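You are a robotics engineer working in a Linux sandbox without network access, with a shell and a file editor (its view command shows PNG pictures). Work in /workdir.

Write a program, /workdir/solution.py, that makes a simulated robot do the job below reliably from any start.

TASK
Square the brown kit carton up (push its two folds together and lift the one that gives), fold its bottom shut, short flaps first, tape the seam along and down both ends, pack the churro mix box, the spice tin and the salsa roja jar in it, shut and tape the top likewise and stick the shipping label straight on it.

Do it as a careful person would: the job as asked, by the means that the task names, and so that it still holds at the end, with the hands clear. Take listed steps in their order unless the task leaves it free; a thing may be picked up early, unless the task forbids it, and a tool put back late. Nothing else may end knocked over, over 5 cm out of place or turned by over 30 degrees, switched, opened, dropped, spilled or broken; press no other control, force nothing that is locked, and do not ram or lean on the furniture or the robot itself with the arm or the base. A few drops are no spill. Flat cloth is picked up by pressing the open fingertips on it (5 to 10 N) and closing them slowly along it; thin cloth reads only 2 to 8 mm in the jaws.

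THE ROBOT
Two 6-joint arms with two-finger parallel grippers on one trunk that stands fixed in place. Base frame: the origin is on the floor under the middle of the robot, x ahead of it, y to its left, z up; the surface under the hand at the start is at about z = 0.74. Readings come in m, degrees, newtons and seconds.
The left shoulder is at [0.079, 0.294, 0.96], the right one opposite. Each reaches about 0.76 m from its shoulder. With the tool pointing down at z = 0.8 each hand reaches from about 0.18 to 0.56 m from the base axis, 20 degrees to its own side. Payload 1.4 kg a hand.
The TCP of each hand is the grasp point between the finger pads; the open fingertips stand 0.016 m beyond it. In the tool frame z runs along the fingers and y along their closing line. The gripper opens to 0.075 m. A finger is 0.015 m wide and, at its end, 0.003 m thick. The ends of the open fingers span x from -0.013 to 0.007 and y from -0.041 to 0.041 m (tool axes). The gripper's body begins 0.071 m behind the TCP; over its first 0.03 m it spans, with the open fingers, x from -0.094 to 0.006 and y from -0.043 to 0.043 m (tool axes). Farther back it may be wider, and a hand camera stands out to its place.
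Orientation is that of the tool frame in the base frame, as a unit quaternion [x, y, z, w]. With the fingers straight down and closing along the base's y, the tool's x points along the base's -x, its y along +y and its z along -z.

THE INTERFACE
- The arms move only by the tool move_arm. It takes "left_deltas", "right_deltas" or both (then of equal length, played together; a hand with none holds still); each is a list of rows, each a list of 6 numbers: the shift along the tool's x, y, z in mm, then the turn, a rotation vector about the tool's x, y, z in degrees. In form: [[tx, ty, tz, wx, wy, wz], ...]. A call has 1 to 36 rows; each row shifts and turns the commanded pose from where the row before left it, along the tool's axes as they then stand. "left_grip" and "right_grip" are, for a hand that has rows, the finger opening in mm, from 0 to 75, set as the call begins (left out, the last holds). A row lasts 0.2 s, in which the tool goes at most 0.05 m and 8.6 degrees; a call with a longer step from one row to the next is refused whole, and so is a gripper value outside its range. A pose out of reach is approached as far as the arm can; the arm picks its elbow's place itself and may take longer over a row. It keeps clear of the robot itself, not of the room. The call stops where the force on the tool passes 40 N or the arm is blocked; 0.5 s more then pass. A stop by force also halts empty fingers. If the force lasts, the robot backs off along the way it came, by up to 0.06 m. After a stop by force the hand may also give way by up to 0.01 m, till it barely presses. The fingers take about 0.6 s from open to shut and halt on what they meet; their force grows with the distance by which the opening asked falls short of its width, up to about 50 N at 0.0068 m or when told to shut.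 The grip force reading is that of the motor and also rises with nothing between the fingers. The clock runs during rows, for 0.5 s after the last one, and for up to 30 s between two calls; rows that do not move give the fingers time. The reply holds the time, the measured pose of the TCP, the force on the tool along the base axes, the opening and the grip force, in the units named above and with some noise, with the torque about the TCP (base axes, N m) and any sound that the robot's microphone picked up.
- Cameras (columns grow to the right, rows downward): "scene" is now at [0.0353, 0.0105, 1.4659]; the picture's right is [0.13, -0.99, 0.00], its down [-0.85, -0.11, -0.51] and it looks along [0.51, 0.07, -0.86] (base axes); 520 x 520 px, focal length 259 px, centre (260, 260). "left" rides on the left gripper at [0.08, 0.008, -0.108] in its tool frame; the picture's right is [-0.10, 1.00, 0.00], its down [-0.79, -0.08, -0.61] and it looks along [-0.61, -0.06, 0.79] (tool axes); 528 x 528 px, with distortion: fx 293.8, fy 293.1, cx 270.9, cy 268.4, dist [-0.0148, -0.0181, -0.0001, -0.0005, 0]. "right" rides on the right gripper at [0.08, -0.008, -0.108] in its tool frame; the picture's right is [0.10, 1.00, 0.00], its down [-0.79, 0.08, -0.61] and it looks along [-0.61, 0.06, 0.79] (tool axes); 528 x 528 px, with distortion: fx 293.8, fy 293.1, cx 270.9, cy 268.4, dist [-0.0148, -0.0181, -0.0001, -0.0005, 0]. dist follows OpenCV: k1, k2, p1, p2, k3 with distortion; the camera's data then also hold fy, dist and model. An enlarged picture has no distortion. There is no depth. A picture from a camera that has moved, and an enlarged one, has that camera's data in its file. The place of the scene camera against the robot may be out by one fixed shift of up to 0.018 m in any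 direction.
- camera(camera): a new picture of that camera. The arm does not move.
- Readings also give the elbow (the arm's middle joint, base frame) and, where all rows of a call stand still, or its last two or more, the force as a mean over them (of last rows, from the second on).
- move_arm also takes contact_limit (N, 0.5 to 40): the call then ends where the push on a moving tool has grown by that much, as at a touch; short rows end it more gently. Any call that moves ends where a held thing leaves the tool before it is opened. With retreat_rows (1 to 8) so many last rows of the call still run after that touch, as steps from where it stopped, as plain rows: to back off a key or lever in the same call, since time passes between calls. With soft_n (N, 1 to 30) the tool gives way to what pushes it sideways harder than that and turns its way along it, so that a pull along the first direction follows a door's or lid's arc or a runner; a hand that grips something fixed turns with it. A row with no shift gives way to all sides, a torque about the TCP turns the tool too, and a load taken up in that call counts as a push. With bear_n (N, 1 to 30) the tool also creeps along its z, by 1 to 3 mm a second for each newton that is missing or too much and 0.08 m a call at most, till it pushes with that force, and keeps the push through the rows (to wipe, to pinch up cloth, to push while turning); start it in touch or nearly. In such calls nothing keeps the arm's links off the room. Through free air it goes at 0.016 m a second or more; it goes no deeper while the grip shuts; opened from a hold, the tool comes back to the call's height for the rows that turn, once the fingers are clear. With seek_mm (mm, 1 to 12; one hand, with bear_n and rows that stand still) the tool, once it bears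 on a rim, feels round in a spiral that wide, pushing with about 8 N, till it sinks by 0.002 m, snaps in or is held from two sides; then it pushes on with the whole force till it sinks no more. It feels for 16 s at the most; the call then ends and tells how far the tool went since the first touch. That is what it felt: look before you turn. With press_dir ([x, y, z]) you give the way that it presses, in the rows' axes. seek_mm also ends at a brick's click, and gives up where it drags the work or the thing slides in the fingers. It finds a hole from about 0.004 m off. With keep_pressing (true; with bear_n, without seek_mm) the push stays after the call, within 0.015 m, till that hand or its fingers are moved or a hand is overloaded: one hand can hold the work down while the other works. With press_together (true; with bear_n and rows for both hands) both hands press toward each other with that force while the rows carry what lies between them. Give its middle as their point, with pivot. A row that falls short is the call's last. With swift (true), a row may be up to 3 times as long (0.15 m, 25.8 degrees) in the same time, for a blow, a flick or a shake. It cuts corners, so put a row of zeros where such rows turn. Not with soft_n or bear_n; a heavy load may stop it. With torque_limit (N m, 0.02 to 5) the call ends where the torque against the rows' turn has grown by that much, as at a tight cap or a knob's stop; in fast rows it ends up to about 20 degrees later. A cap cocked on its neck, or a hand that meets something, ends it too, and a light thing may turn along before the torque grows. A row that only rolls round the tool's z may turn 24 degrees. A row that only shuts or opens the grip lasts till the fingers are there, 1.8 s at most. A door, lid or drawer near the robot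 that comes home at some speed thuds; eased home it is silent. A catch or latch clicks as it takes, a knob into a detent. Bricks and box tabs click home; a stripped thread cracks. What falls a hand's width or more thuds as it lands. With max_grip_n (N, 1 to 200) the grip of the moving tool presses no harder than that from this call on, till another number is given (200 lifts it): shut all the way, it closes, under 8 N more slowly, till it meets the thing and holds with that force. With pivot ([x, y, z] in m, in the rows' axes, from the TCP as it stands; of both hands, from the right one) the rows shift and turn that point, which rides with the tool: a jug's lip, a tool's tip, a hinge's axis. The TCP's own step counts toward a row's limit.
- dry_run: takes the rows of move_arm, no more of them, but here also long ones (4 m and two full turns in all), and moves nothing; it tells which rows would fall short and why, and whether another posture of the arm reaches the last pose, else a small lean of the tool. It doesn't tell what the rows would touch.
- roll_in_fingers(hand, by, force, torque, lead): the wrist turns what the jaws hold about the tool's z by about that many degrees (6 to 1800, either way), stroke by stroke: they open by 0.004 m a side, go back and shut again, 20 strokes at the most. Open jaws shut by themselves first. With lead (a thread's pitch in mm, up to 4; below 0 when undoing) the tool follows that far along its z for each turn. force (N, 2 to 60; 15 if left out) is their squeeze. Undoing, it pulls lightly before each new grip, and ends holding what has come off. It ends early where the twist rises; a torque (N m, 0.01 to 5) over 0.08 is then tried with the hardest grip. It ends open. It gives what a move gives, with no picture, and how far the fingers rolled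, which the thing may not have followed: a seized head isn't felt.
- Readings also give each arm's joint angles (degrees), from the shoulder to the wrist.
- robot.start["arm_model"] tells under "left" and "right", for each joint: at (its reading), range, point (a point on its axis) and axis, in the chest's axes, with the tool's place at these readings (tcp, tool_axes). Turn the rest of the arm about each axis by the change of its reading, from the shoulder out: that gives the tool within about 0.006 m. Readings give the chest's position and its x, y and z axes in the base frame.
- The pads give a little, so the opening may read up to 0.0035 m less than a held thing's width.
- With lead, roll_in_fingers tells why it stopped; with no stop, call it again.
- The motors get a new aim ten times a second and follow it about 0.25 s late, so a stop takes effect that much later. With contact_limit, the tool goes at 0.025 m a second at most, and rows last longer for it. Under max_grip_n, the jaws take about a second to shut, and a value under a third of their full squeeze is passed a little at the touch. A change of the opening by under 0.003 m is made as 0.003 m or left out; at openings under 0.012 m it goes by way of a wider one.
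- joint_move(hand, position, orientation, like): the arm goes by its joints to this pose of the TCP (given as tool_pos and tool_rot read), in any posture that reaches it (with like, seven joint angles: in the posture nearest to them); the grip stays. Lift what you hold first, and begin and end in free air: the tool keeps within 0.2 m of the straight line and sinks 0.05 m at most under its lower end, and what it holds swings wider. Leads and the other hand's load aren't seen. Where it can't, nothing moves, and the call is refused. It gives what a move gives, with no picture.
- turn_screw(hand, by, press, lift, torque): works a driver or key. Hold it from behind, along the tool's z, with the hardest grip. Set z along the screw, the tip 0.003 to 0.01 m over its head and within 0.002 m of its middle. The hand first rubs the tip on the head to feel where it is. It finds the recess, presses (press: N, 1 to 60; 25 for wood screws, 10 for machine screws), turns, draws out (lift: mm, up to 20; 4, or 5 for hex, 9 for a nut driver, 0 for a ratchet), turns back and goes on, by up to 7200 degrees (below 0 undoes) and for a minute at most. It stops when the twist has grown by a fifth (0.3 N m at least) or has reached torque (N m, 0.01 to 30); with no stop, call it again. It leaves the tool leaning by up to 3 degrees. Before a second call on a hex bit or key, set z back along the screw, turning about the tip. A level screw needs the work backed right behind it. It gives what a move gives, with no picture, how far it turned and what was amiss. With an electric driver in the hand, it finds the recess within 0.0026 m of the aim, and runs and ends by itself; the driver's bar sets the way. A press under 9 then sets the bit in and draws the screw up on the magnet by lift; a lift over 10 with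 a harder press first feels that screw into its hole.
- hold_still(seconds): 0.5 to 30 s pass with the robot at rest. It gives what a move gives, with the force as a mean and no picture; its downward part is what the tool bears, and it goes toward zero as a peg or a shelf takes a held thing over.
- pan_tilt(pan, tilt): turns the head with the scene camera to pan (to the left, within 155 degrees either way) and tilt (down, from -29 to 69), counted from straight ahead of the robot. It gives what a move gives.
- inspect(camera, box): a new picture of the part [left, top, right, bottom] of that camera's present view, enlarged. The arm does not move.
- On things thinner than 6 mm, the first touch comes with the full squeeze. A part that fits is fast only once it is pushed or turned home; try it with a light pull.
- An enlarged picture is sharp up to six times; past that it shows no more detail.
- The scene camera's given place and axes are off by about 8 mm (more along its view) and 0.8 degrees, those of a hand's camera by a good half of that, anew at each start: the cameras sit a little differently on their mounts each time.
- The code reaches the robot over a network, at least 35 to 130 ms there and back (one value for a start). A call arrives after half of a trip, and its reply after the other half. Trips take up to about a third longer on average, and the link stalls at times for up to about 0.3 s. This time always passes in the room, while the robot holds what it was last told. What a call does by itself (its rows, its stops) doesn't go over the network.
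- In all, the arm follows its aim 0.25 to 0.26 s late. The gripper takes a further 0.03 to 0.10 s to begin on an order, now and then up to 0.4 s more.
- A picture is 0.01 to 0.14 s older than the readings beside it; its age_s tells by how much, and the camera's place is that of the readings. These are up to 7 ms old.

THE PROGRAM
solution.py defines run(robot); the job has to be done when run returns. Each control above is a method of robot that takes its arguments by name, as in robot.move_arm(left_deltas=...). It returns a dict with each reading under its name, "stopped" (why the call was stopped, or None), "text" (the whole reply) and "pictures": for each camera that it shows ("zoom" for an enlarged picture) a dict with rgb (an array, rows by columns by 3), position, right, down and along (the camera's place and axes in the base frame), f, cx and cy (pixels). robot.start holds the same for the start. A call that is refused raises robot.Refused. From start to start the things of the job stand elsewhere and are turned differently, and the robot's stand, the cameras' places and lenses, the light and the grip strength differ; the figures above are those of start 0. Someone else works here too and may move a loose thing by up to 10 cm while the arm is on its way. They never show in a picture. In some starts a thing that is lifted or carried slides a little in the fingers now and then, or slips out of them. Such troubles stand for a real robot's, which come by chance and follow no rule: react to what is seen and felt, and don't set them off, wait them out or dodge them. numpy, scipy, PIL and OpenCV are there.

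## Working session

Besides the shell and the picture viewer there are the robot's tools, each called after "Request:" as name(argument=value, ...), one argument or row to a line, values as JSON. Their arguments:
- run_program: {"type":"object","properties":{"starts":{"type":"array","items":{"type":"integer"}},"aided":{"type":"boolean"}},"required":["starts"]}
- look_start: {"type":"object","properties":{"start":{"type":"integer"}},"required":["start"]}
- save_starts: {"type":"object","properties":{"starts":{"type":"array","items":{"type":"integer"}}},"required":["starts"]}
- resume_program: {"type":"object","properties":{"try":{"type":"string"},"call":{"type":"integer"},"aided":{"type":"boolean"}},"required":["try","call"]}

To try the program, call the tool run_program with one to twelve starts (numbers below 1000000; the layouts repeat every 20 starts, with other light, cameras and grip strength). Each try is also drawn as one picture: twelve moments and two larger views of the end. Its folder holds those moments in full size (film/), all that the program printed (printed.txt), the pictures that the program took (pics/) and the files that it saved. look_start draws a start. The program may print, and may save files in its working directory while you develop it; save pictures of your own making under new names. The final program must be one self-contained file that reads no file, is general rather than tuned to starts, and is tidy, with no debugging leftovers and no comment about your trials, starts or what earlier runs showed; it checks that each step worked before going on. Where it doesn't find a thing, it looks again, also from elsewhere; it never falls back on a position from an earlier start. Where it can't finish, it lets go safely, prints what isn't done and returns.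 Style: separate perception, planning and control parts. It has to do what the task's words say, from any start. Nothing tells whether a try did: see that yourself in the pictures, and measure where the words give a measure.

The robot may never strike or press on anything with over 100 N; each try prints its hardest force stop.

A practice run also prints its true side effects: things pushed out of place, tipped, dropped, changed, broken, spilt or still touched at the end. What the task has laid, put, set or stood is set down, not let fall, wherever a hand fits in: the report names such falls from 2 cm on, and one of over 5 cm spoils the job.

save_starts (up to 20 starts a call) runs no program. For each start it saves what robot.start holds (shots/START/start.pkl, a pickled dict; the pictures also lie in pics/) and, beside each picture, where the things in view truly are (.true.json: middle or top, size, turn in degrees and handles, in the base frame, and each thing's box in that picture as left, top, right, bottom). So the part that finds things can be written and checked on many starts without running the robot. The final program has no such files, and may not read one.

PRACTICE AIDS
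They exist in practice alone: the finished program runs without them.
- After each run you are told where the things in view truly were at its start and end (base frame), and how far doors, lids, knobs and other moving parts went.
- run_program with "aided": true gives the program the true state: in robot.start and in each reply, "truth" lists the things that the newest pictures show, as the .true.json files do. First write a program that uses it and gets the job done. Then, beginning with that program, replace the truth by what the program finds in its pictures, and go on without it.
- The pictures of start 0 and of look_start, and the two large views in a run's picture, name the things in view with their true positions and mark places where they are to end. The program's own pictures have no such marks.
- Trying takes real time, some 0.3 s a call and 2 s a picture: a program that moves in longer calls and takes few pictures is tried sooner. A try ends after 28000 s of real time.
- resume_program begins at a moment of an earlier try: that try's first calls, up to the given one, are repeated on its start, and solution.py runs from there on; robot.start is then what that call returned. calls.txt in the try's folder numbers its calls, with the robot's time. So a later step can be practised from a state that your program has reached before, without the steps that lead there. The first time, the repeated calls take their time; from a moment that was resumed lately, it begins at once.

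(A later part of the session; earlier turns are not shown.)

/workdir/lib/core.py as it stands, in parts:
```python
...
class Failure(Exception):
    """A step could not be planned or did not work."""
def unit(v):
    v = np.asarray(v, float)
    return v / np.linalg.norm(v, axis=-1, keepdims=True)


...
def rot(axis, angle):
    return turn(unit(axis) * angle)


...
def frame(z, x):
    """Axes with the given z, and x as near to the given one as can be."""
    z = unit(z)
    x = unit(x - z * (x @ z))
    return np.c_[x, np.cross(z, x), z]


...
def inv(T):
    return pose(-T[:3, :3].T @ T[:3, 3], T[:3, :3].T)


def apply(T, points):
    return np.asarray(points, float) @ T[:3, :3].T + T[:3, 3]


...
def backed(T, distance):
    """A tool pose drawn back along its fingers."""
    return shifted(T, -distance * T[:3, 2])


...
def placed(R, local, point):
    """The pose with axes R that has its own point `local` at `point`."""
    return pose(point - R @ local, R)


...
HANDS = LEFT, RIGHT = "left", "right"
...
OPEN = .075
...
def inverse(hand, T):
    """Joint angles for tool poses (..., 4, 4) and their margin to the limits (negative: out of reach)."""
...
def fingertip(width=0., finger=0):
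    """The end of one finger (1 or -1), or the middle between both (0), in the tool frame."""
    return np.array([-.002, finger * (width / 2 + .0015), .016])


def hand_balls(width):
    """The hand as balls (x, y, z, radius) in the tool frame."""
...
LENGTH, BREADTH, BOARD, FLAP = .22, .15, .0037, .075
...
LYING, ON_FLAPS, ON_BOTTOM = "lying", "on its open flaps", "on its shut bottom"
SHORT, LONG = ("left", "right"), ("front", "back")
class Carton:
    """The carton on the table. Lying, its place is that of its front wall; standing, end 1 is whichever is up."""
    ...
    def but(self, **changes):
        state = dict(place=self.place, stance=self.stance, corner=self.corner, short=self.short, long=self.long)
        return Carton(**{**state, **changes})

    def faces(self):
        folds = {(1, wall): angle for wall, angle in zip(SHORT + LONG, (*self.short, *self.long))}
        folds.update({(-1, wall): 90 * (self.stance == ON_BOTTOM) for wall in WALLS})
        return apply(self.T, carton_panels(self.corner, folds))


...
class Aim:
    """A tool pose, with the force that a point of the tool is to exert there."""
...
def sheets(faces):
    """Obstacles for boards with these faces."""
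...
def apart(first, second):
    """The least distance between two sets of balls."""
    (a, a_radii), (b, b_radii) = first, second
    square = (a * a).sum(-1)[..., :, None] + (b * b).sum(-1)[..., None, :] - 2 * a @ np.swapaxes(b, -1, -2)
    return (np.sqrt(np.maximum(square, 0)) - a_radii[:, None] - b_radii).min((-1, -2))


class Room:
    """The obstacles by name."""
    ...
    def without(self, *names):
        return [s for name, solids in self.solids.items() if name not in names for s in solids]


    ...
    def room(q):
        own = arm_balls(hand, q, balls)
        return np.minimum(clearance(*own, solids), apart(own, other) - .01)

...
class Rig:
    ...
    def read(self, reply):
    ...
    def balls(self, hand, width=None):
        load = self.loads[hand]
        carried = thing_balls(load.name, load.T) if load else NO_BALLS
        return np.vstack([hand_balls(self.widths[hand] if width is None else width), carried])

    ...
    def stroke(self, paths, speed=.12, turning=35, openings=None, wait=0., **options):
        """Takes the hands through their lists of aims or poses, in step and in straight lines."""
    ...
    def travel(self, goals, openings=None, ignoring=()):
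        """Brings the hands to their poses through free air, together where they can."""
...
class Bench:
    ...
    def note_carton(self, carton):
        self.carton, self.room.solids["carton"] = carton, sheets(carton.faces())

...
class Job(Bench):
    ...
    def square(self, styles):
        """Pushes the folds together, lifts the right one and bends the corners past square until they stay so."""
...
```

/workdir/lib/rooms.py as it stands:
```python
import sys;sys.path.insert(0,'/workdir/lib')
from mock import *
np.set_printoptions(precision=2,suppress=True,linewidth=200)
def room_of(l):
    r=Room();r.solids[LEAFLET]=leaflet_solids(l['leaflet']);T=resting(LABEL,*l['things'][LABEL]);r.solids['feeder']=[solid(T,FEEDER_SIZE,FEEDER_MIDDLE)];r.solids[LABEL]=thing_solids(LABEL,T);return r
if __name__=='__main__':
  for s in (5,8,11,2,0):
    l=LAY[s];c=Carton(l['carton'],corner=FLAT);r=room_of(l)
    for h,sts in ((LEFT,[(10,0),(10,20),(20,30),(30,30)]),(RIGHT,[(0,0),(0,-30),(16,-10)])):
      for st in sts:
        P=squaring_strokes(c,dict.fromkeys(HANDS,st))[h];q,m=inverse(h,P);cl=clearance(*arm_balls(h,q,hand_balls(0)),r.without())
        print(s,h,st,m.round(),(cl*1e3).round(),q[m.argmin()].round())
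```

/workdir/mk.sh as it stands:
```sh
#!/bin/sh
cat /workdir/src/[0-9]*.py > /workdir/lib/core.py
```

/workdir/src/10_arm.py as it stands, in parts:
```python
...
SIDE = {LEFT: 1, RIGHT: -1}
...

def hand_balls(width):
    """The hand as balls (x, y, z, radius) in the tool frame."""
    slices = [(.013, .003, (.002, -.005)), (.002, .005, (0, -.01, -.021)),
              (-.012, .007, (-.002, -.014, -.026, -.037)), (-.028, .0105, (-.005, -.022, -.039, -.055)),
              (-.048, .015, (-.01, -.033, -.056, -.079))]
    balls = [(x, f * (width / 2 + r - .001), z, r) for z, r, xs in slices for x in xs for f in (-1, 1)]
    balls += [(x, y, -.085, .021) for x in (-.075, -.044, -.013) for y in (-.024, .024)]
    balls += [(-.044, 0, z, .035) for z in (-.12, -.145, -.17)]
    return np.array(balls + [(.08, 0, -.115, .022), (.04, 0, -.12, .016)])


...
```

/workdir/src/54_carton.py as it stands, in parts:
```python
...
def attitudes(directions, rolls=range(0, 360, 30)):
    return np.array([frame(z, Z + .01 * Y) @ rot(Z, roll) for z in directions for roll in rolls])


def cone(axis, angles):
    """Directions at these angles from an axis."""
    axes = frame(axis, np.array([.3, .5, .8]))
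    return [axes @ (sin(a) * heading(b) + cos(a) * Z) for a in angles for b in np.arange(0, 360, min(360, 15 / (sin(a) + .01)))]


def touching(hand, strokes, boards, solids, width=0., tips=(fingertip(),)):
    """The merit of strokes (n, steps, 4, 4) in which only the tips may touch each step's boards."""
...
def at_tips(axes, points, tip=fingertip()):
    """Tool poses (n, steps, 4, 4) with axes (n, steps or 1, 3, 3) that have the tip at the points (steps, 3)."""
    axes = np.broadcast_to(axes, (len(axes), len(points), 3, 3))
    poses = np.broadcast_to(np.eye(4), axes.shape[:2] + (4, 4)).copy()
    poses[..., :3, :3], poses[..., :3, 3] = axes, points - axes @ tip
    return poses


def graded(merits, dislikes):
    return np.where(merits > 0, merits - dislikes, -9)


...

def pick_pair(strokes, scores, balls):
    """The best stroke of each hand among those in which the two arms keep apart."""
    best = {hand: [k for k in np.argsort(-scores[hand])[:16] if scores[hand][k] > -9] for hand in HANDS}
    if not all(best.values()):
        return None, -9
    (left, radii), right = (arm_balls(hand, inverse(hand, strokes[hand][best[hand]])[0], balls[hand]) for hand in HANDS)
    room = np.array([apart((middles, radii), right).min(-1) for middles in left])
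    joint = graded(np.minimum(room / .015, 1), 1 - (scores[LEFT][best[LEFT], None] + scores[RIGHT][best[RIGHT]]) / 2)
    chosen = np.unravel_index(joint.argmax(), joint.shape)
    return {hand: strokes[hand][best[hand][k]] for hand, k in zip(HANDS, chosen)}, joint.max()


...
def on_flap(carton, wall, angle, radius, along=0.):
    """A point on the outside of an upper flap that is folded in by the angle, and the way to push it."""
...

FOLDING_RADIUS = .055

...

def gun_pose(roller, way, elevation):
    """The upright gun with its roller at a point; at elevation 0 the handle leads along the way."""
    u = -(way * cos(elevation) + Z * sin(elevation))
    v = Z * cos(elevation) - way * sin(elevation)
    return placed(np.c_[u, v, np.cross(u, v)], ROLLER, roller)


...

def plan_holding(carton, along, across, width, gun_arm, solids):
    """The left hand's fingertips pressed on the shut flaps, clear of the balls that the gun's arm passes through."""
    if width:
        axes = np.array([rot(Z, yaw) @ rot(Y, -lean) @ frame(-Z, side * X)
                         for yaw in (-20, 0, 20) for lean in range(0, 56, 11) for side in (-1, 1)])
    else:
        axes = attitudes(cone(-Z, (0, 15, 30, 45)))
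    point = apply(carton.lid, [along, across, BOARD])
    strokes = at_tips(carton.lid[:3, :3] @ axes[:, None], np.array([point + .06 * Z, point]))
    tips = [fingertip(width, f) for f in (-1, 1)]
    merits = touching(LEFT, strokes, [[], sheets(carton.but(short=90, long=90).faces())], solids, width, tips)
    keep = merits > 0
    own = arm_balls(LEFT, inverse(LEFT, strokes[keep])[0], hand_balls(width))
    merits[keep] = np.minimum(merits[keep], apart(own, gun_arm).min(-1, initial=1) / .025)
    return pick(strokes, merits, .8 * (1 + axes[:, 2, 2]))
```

View /tmp/m.png

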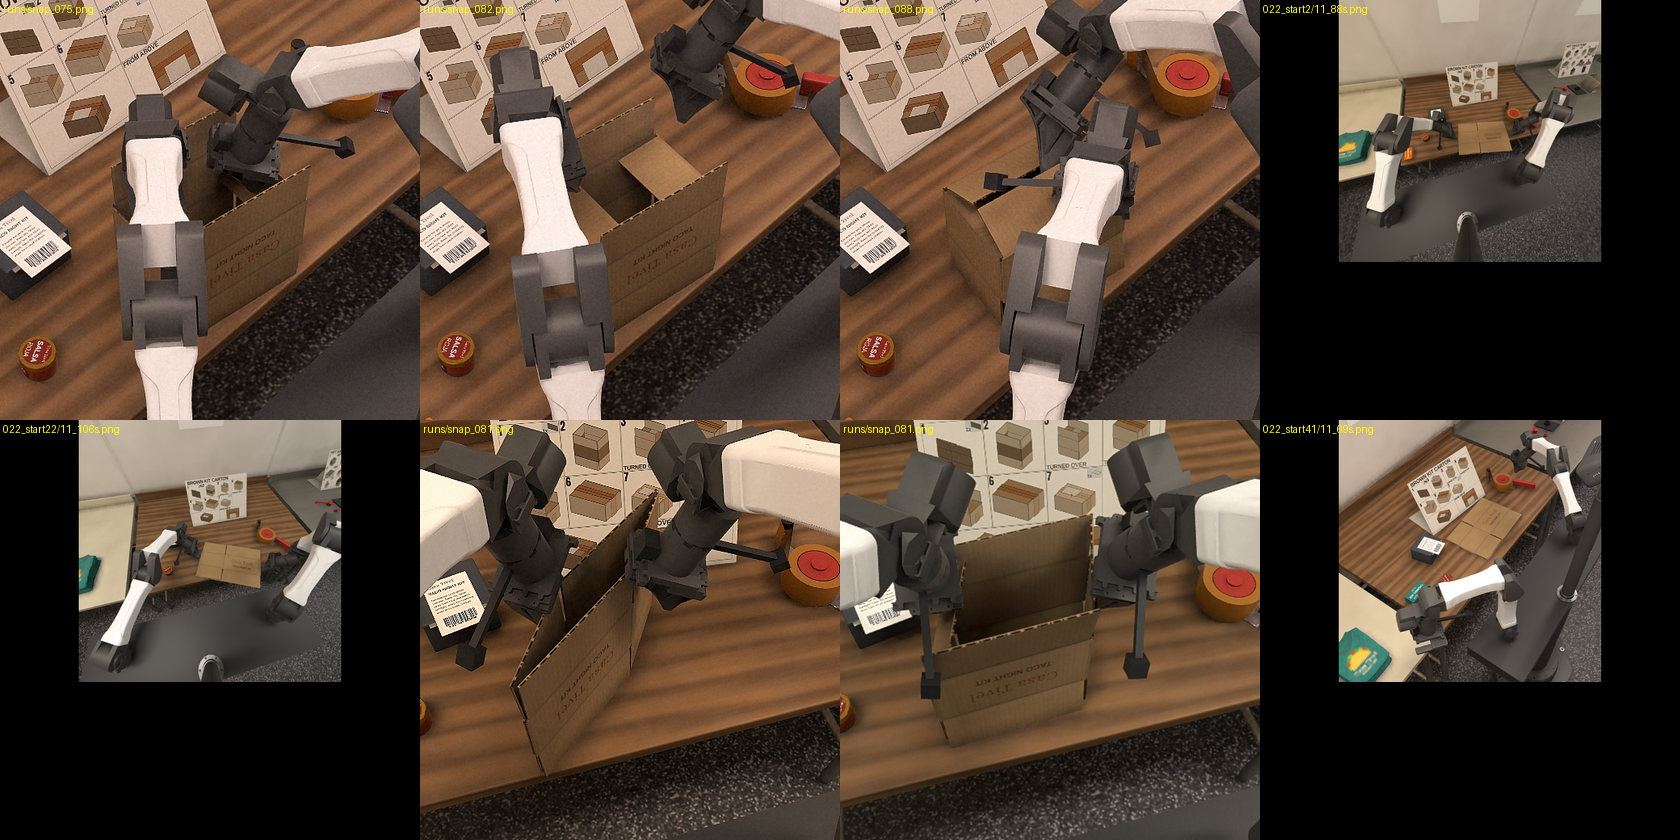

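```bash
cd /workdir
python - <<'E'
p='src/54_carton.py';s=open(p).read()
i=s.index('def plan_holding')
s=s[:i]+'''HOLD_ALONG, HOLD_GAP = -.055, .045
CLOSING = (-20, 5, 25, 42, 54)  # angles of the near long flap; the far one is kept ahead of it


def plan_closing(carton, solids):
    """The right fingertip brings the far long flap under the left hand, whose open fingers bring the near one and shut both."""
    R, far = carton.lid[:3, :3], [angle + max(angle, 0) / 5 for angle in CLOSING]
    boards = [sheets(carton.but(short=90, long=np.maximum(pair, 0)).faces()) for pair in zip(far, CLOSING)]
    strokes, scores, pushes = {}, {}, {}

    points, pushes[RIGHT] = map(np.array, zip(*(on_flap(carton, "front", a, FOLDING_RADIUS, HOLD_ALONG + .05) for a in far)))
    wanted = R @ unit([-.6, -.1, -1])
    axes = attitudes(cone(wanted, (0, 12, 24)), range(0, 360, 15))
    strokes[RIGHT] = at_tips(axes[:, None], points)
    scores[RIGHT] = graded(touching(RIGHT, strokes[RIGHT], boards, solids), 2 * (1 - axes[:, :, 2] @ wanted))

    points, pushes[LEFT] = map(np.array, zip(*(on_flap(carton, "back", a, FOLDING_RADIUS, HOLD_ALONG) for a in CLOSING)))
    styles = np.array(list(itertools.product((10, 20, 30, 40), (-1, 1), (-12, 0, 12))))
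    shut = apply(carton.lid, [HOLD_ALONG, 0, BOARD])
    strokes[LEFT] = []
    for lean, side, yaw in styles:
        axes = rot(Z, yaw) @ rot(Y, -lean) @ frame(-Z, side * X)
        steps = [placed(R @ rot(X, roll) @ axes, fingertip(OPEN, side), point) for roll, point in zip((28, 28, 28, 24, 5), points)]
        strokes[LEFT].append(steps + [placed(R @ axes, fingertip(), shut + up * Z) for up in (.028, 0)])
    strokes[LEFT] = np.array(strokes[LEFT])
    merits = touching(LEFT, strokes[LEFT], boards[:3], solids, OPEN, [fingertip(OPEN, f) for f in (-1, 1)])
    scores[LEFT] = graded(merits, np.abs(styles - [30, -1, 0]) @ [.01, .1, .01])

    poses, score = pick_pair({**strokes, RIGHT: strokes[RIGHT][:, [0, 1, 2, 3, 4, 4, 4]]}, scores,
                             {LEFT: hand_balls(OPEN), RIGHT: hand_balls(0)}, len(CLOSING))
    return poses, pushes, score
'''
s=s.replace('''def pick_pair(strokes, scores, balls):
    """The best stroke of each hand among those in which the two arms keep apart."""''','''def pick_pair(strokes, scores, balls, steps=None):
    """The best stroke of each hand among those in which the two arms keep apart over the first steps."""''')
s=s.replace("inverse(hand, strokes[hand][best[hand]])[0], balls[hand])","inverse(hand, strokes[hand][best[hand], :steps])[0], balls[hand])")
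open(p,'w').write(s)
p='src/80_job.py';s=open(p).read()
s+='''
    def shut_long_flaps(self):
        """Folds the long flaps; the left hand stays on both of them."""
        rig = self.rig
        poses, pushes, score = plan_closing(self.carton, self.room.without("carton"))
        if score <= -9:
            raise Failure("no way to fold the long flaps")
        rig.travel({hand: poses[hand][0] for hand in HANDS}, {LEFT: OPEN, RIGHT: 0})
        for k, force in zip(range(1, 5), (1, 4, 6, 6.5)):
            rig.stroke({hand: [Aim(poses[hand][k], force * (pushes[hand][k] - .2 * Z))] for hand in HANDS}, speed=.06)
        rig.stroke({LEFT: [Aim(poses[LEFT][5], -9 * Z)], RIGHT: [backed(poses[RIGHT][4], .03)]}, speed=.06)
        rig.stroke({LEFT: [Aim(poses[LEFT][6], -15 * Z)], RIGHT: [backed(poses[RIGHT][4], .06)]}, speed=.06, openings={LEFT: HOLD_GAP})
        self.note_carton(self.carton.but(short=90, long=90))
'''
open(p,'w').write(s)
E
./mk.sh; cat > /tmp/s.py <<'E'
import sys;sys.path.insert(0,'/workdir/lib')
from rooms import *
S=Room().without()
for stance in (ON_FLAPS,ON_BOTTOM):
  for yaw in (-98,-90,-75):
    print(stance,yaw,' | '.join(' '.join('%2d'%(10*v) if v>-9 else ' x' for v in (plan_closing(Carton((x,y,yaw),stance),S)[2] for y in (-.2,-.15,-.1,-.05))) for x in (.38,.42,.46,.5)))
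c=Carton((.415,-.114,-98.),ON_FLAPS);P,_,s=plan_closing(c,S)
for h in HANDS:
  for T in P[h][[0,4,6]]: print(h,(inv(c.lid)@T)[:3,[0,2]].T.ravel(),apply(inv(c.lid)@T,fingertip(OPEN*(h==LEFT),-1))*1e3//1,inverse(h,T)[0].round())
E
time python /tmp/s.py
```

```text
on its open flaps -98  4  4  4  4 |  x  4  4  4 |  x  x  x  x |  x  x  x  x
on its open flaps -90  2  4  4  4 |  2  2  2  x |  x  x  x  x |  x  x  x  x
on its open flaps -75  3  3  3  x |  x  x  x  x |  x  x  x  x |  x  x  x  x
on its shut bottom -98  4  4  4  4 |  4  4  4  4 |  x  2  2  x |  x  x  x  x
on its shut bottom -90  4  4  4  4 |  4  4  4  4 |  2  2  2  x |  x  x  x  x
on its shut bottom -75  3  4  4  4 |  3  3  3  x |  x  x  x  x |  x  x  x  x
left [-0.85  0.08 -0.53  0.49  0.5  -0.72] [-56. -98.  50.] [ 52.   6. 105.  25.  90. -41.]
left [-0.85 -0.14 -0.51  0.49  0.18 -0.85] [-55. -33.  35.] [ 40.  36.  62.  56.  71. -43.]
left [-0.85 -0.18 -0.5   0.49  0.1  -0.87] [-47. -39.   3.] [ 40.  40.  62.  56.  69. -42.]
right [ 0.42 -0.84 -0.34 -0.68 -0.04 -0.73] [-5. 98. 49.] [  8.  51.  39.  79.  49. -13.]
right [ 0.42 -0.84 -0.34 -0.68 -0.04 -0.73] [-5. 27. 25.] [ 11.  29.  81.  56.  49. -10.]
right [ 0.42 -0.84 -0.34 -0.68 -0.04 -0.73] [-5. 27. 25.] [ 11.  29.  81.  56.  49. -10.]
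real	0m7.699s
user	0m7.267s
sys	0m0.275s
```

```bash
cd /workdir && python - <<'E'
p='src/10_arm.py';s=open(p).read()
s=s.replace('''def hand_balls(width):''','''def finger_edges(width):
    """Points along the edges of both fingers, in the tool frame."""
    return np.array([(x, f * (width / 2 + y), .016 - back) for back in np.arange(0, .066, .002) for f in (-1, 1)
                     for x in (.005, -.008 - 1.3 * back) for y in (0, .003 + .3 * back)])


def hand_balls(width):''')
open(p,'w').write(s)
p='src/54_carton.py';s=open(p).read()
i=s.index('FOLDING_RADIUS = ');j=s.index('def gun_pose')
s=s[:i]+'''def against_flap(carton, wall, angles, axes, along=0., width=0., radius=.056):
    """Strokes (n, steps, 4, 4) whose fingers just touch a flap at each angle, the ways to push, and how far the tips stay off it."""
    points, pushes = map(np.array, zip(*(on_flap(carton, wall, angle, radius, along) for angle in angles)))
    radial = np.array([on_flap(carton, wall, angle, radius + 1, along)[0] for angle in angles]) - points
    strokes = at_tips(axes, points)
    edges = np.einsum("nkij,pj->nkpi", strokes[..., :3, :3], finger_edges(width) - fingertip())
    depth = np.einsum("nkpi,ki->nkp", edges, pushes)
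    off = np.where(np.einsum("nkpi,ki->nkp", edges, radial) < FLAP - radius, depth, 0).max(-1)
    strokes[..., :3, 3] -= off[..., None] * pushes
    return strokes, pushes, off


FOLDING_GAP = .05


def plan_short_flaps(carton, angles, solids):
    """Each hand folds its short flap with both fingers, which keeps the carton square."""
    strokes, scores, pushes = {}, {}, {}
    boards = [sheets(carton.but(short=max(angle, 0)).faces()) for angle in angles]
    styles = np.array(list(itertools.product(range(10, 50, 8), (-1, 1), (-15, 0, 15), (-8, 0, 8))))
    for hand in HANDS:
        axes = np.array([carton.lid[:3, :3] @ rot(Z, yaw) @ rot(X, roll) @ rot(Y, -SIDE[hand] * lean) @ frame(-Z, side * X)
                         for lean, side, yaw, roll in styles])
        strokes[hand], pushes[hand], _ = against_flap(carton, hand, angles, axes[:, None], 0, FOLDING_GAP)
        merits = touching(hand, strokes[hand], boards, solids, FOLDING_GAP, [fingertip(FOLDING_GAP, f) for f in (-1, 1)])
        scores[hand] = graded(merits, np.abs(styles - [30, 0, 0, 0]) @ [.005, 0, .02, .02])
    poses, score = pick_pair(strokes, scores, dict.fromkeys(HANDS, hand_balls(FOLDING_GAP)))
    return poses, pushes, score


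'''+s[j:]
i=s.index('CLOSING = (')
s=s[:i]+'''CLOSING = np.array([-20, 5, 25, 42, 54])  # angles of the left hand's long flap; the other one is kept ahead of it


def plan_closing(carton, solids, walls=LONG):
    """The right fingertip brings one long flap under the left hand, whose open fingers bring the other and shut both."""
    R, ahead, near = carton.lid[:3, :3], CLOSING + np.maximum(CLOSING, 0) / 5, 1 if walls[1] == "back" else -1
    boards = [sheets(carton.but(short=90, long=np.maximum(pair[::near], 0)).faces()) for pair in zip(ahead, CLOSING)]
    strokes, scores, pushes = {}, {}, {}

    wanted = R @ unit([-.6, -.1 * near, -1])
    axes = attitudes(cone(wanted, (0, 12, 24, 36)), range(0, 360, 20))
    strokes[RIGHT], pushes[RIGHT], off = against_flap(carton, walls[0], ahead, axes[:, None], HOLD_ALONG + .05)
    scores[RIGHT] = graded(touching(RIGHT, strokes[RIGHT], boards, solids), 1 - axes[:, :, 2] @ wanted + 30 * off[:, 2:].max(1))

    points, pushes[LEFT] = map(np.array, zip(*(on_flap(carton, walls[1], angle, .055, HOLD_ALONG) for angle in CLOSING)))
    styles = np.array(list(itertools.product((10, 20, 30, 40), (-1, 1), (-12, 0, 12))))
    shut = apply(carton.lid, [HOLD_ALONG, 0, BOARD])
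    strokes[LEFT] = []
    for lean, side, yaw in styles:
        axes = rot(Z, yaw) @ rot(Y, -lean) @ frame(-Z, side * X)
        steps = [placed(R @ rot(X, near * roll) @ axes, fingertip(OPEN, near * side), point)
                 for roll, point in zip((26, 26, 26, 22, 5), points)]
        strokes[LEFT].append(steps + [placed(R @ axes, fingertip(), shut + up * Z) for up in (.028, 0)])
    strokes[LEFT] = np.array(strokes[LEFT])
    merits = touching(LEFT, strokes[LEFT], boards[:3], solids, OPEN, [fingertip(OPEN, f) for f in (-1, 1)])
    scores[LEFT] = graded(merits, np.abs(styles - [30, -1, 0]) @ [.01, .1, .01])

    poses, score = pick_pair(strokes, scores, {LEFT: hand_balls(OPEN), RIGHT: hand_balls(0)}, len(CLOSING))
    return poses, pushes, score
'''
open(p,'w').write(s)
E
./mk.sh; cat > /tmp/s.py <<'E'
import sys;sys.path.insert(0,'/workdir/lib')
from rooms import *
S=Room().without()
f=lambda v:'%d'%max(0,10*v) if v>-9 else 'x'
for stance in (ON_FLAPS,ON_BOTTOM):
  for yaw in (-98,-90,-75,-60):
    print(stance,yaw,' | '.join(' '.join(f(plan_closing(c,S)[2])+f(plan_closing(c,S,LONG[::-1])[2])+f(plan_short_flaps(c,(-20,10,50,90,140),S)[2]) for c in (Carton((x,y,yaw),stance) for y in (-.2,-.15,-.1,-.05))) for x in (.38,.42,.46,.5)))
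c=Carton((.415,-.114,-98.),ON_FLAPS)
for P in (plan_closing(c,S)[0],plan_short_flaps(c,(-20,10,50,90,140),S)[0]):
 for h in HANDS:
  for T in P[h][[1,4]]: print(h,(inv(c.lid)@T)[:3,[0,2]].T.ravel(),apply(inv(c.lid)@T,fingertip())*1e3//1,inverse(h,T)[0].round())
E
time python /tmp/s.py
```

```text
on its open flaps -98 6x5 6x6 6x5 6x5 | 5x4 6x6 6x5 5x5 | xx2 5x3 5x3 5x3 | xxx xx2 0x2 3x3
on its open flaps -90 6x5 6x5 6x6 6x5 | 5x4 6x5 6x6 6x5 | xx3 4x4 4x5 3x5 | xx0 xx3 2x4 2x3
on its open flaps -75 5x3 525 565 565 | 5x1 5x3 4x5 345 | 3x0 3x0 3x2 3x3 | xxx xx0 xx0 xx1
on its open flaps -60 x70 471 572 373 | x50 370 360 370 | xxx 0xx x6x x6x | xxx xxx xxx xxx
on its shut bottom -98 7x6 7x6 7x5 7x5 | 6x6 6x6 6x5 6x5 | 4x4 5x6 5x5 5x5 | xx3 2x4 5x3 4x5
on its shut bottom -90 6x6 6x6 6x6 655 | 6x6 6x6 6x6 6x5 | 5x5 6x6 6x6 6x5 | xx3 3x5 3x6 3x5
on its shut bottom -75 646 666 676 676 | 5x5 5x6 556 566 | 4x5 4x5 3x5 3x5 | 3x2 3x4 3x5 xx5
on its shut bottom -60 x74 074 575 575 | x73 474 375 375 | xx0 370 362 172 | xxx xxx x5x x6x
left [-0.85  0.06 -0.53  0.49  0.47 -0.73] [-64. -40.  71.] [ 49.  11.  97.  29.  87. -43.]
left [-0.85 -0.14 -0.51  0.49  0.18 -0.85] [-64.   5.  38.] [ 40.  36.  62.  56.  71. -43.]
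right [ 0.22 -0.93 -0.28 -0.54  0.12 -0.83] [-5. 82. 57.] [11. 36. 60. 65. 62.  7.]
right [ 0.22 -0.93 -0.28 -0.54  0.12 -0.83] [-6. 28. 32.] [14. 23. 86. 51. 63.  9.]
left [-0.83  0.   -0.56  0.56 -0.   -0.83] [-111.   -1.   53.] [ 32.  37.  56.  71.  59. -62.]
left [-0.83  0.   -0.56  0.56 -0.   -0.83] [-66.  -1. -40.] [ 37.  42.  70.  50.  61. -56.]
right [ 0.83 -0.   -0.56 -0.56  0.   -0.83] [110.   0.  53.] [  2.  11.  93.  69.  57. -78.]
right [ 0.83 -0.   -0.56 -0.56  0.   -0.83] [ 65.   0. -40.] [  9.  16. 109.  44.  58. -70.]
real	1m20.682s
user	1m19.910s
sys	0m0.151s
```

```bash
cd /workdir; ls; wc -l src/* lib/*.py
```

```text
build.sh
dev
dry.py
lg
lib
m.png
m2.png
mk.sh
mont.py
pics
runs
shots
solution.py
src
start0
t0.py
tr
   118 src/00_geometry.py
   109 src/10_arm.py
   112 src/20_things.py
   252 src/30_vision.py
    93 src/35_find.py
   114 src/40_calibration.py
   170 src/50_room.py
   113 src/52_handling.py
   250 src/54_carton.py
   221 src/60_rig.py
   132 src/70_bench.py
   102 src/80_job.py
    39 lib/cam.py
  1786 lib/core.py
    20 lib/dv.py
     9 lib/gun.py
    67 lib/harness.py
    56 lib/kin.py
    82 lib/mock.py
    94 lib/mot.py
    21 lib/plan_view.py
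    12 lib/rooms.py
    18 lib/sv.py
  3990 total
```

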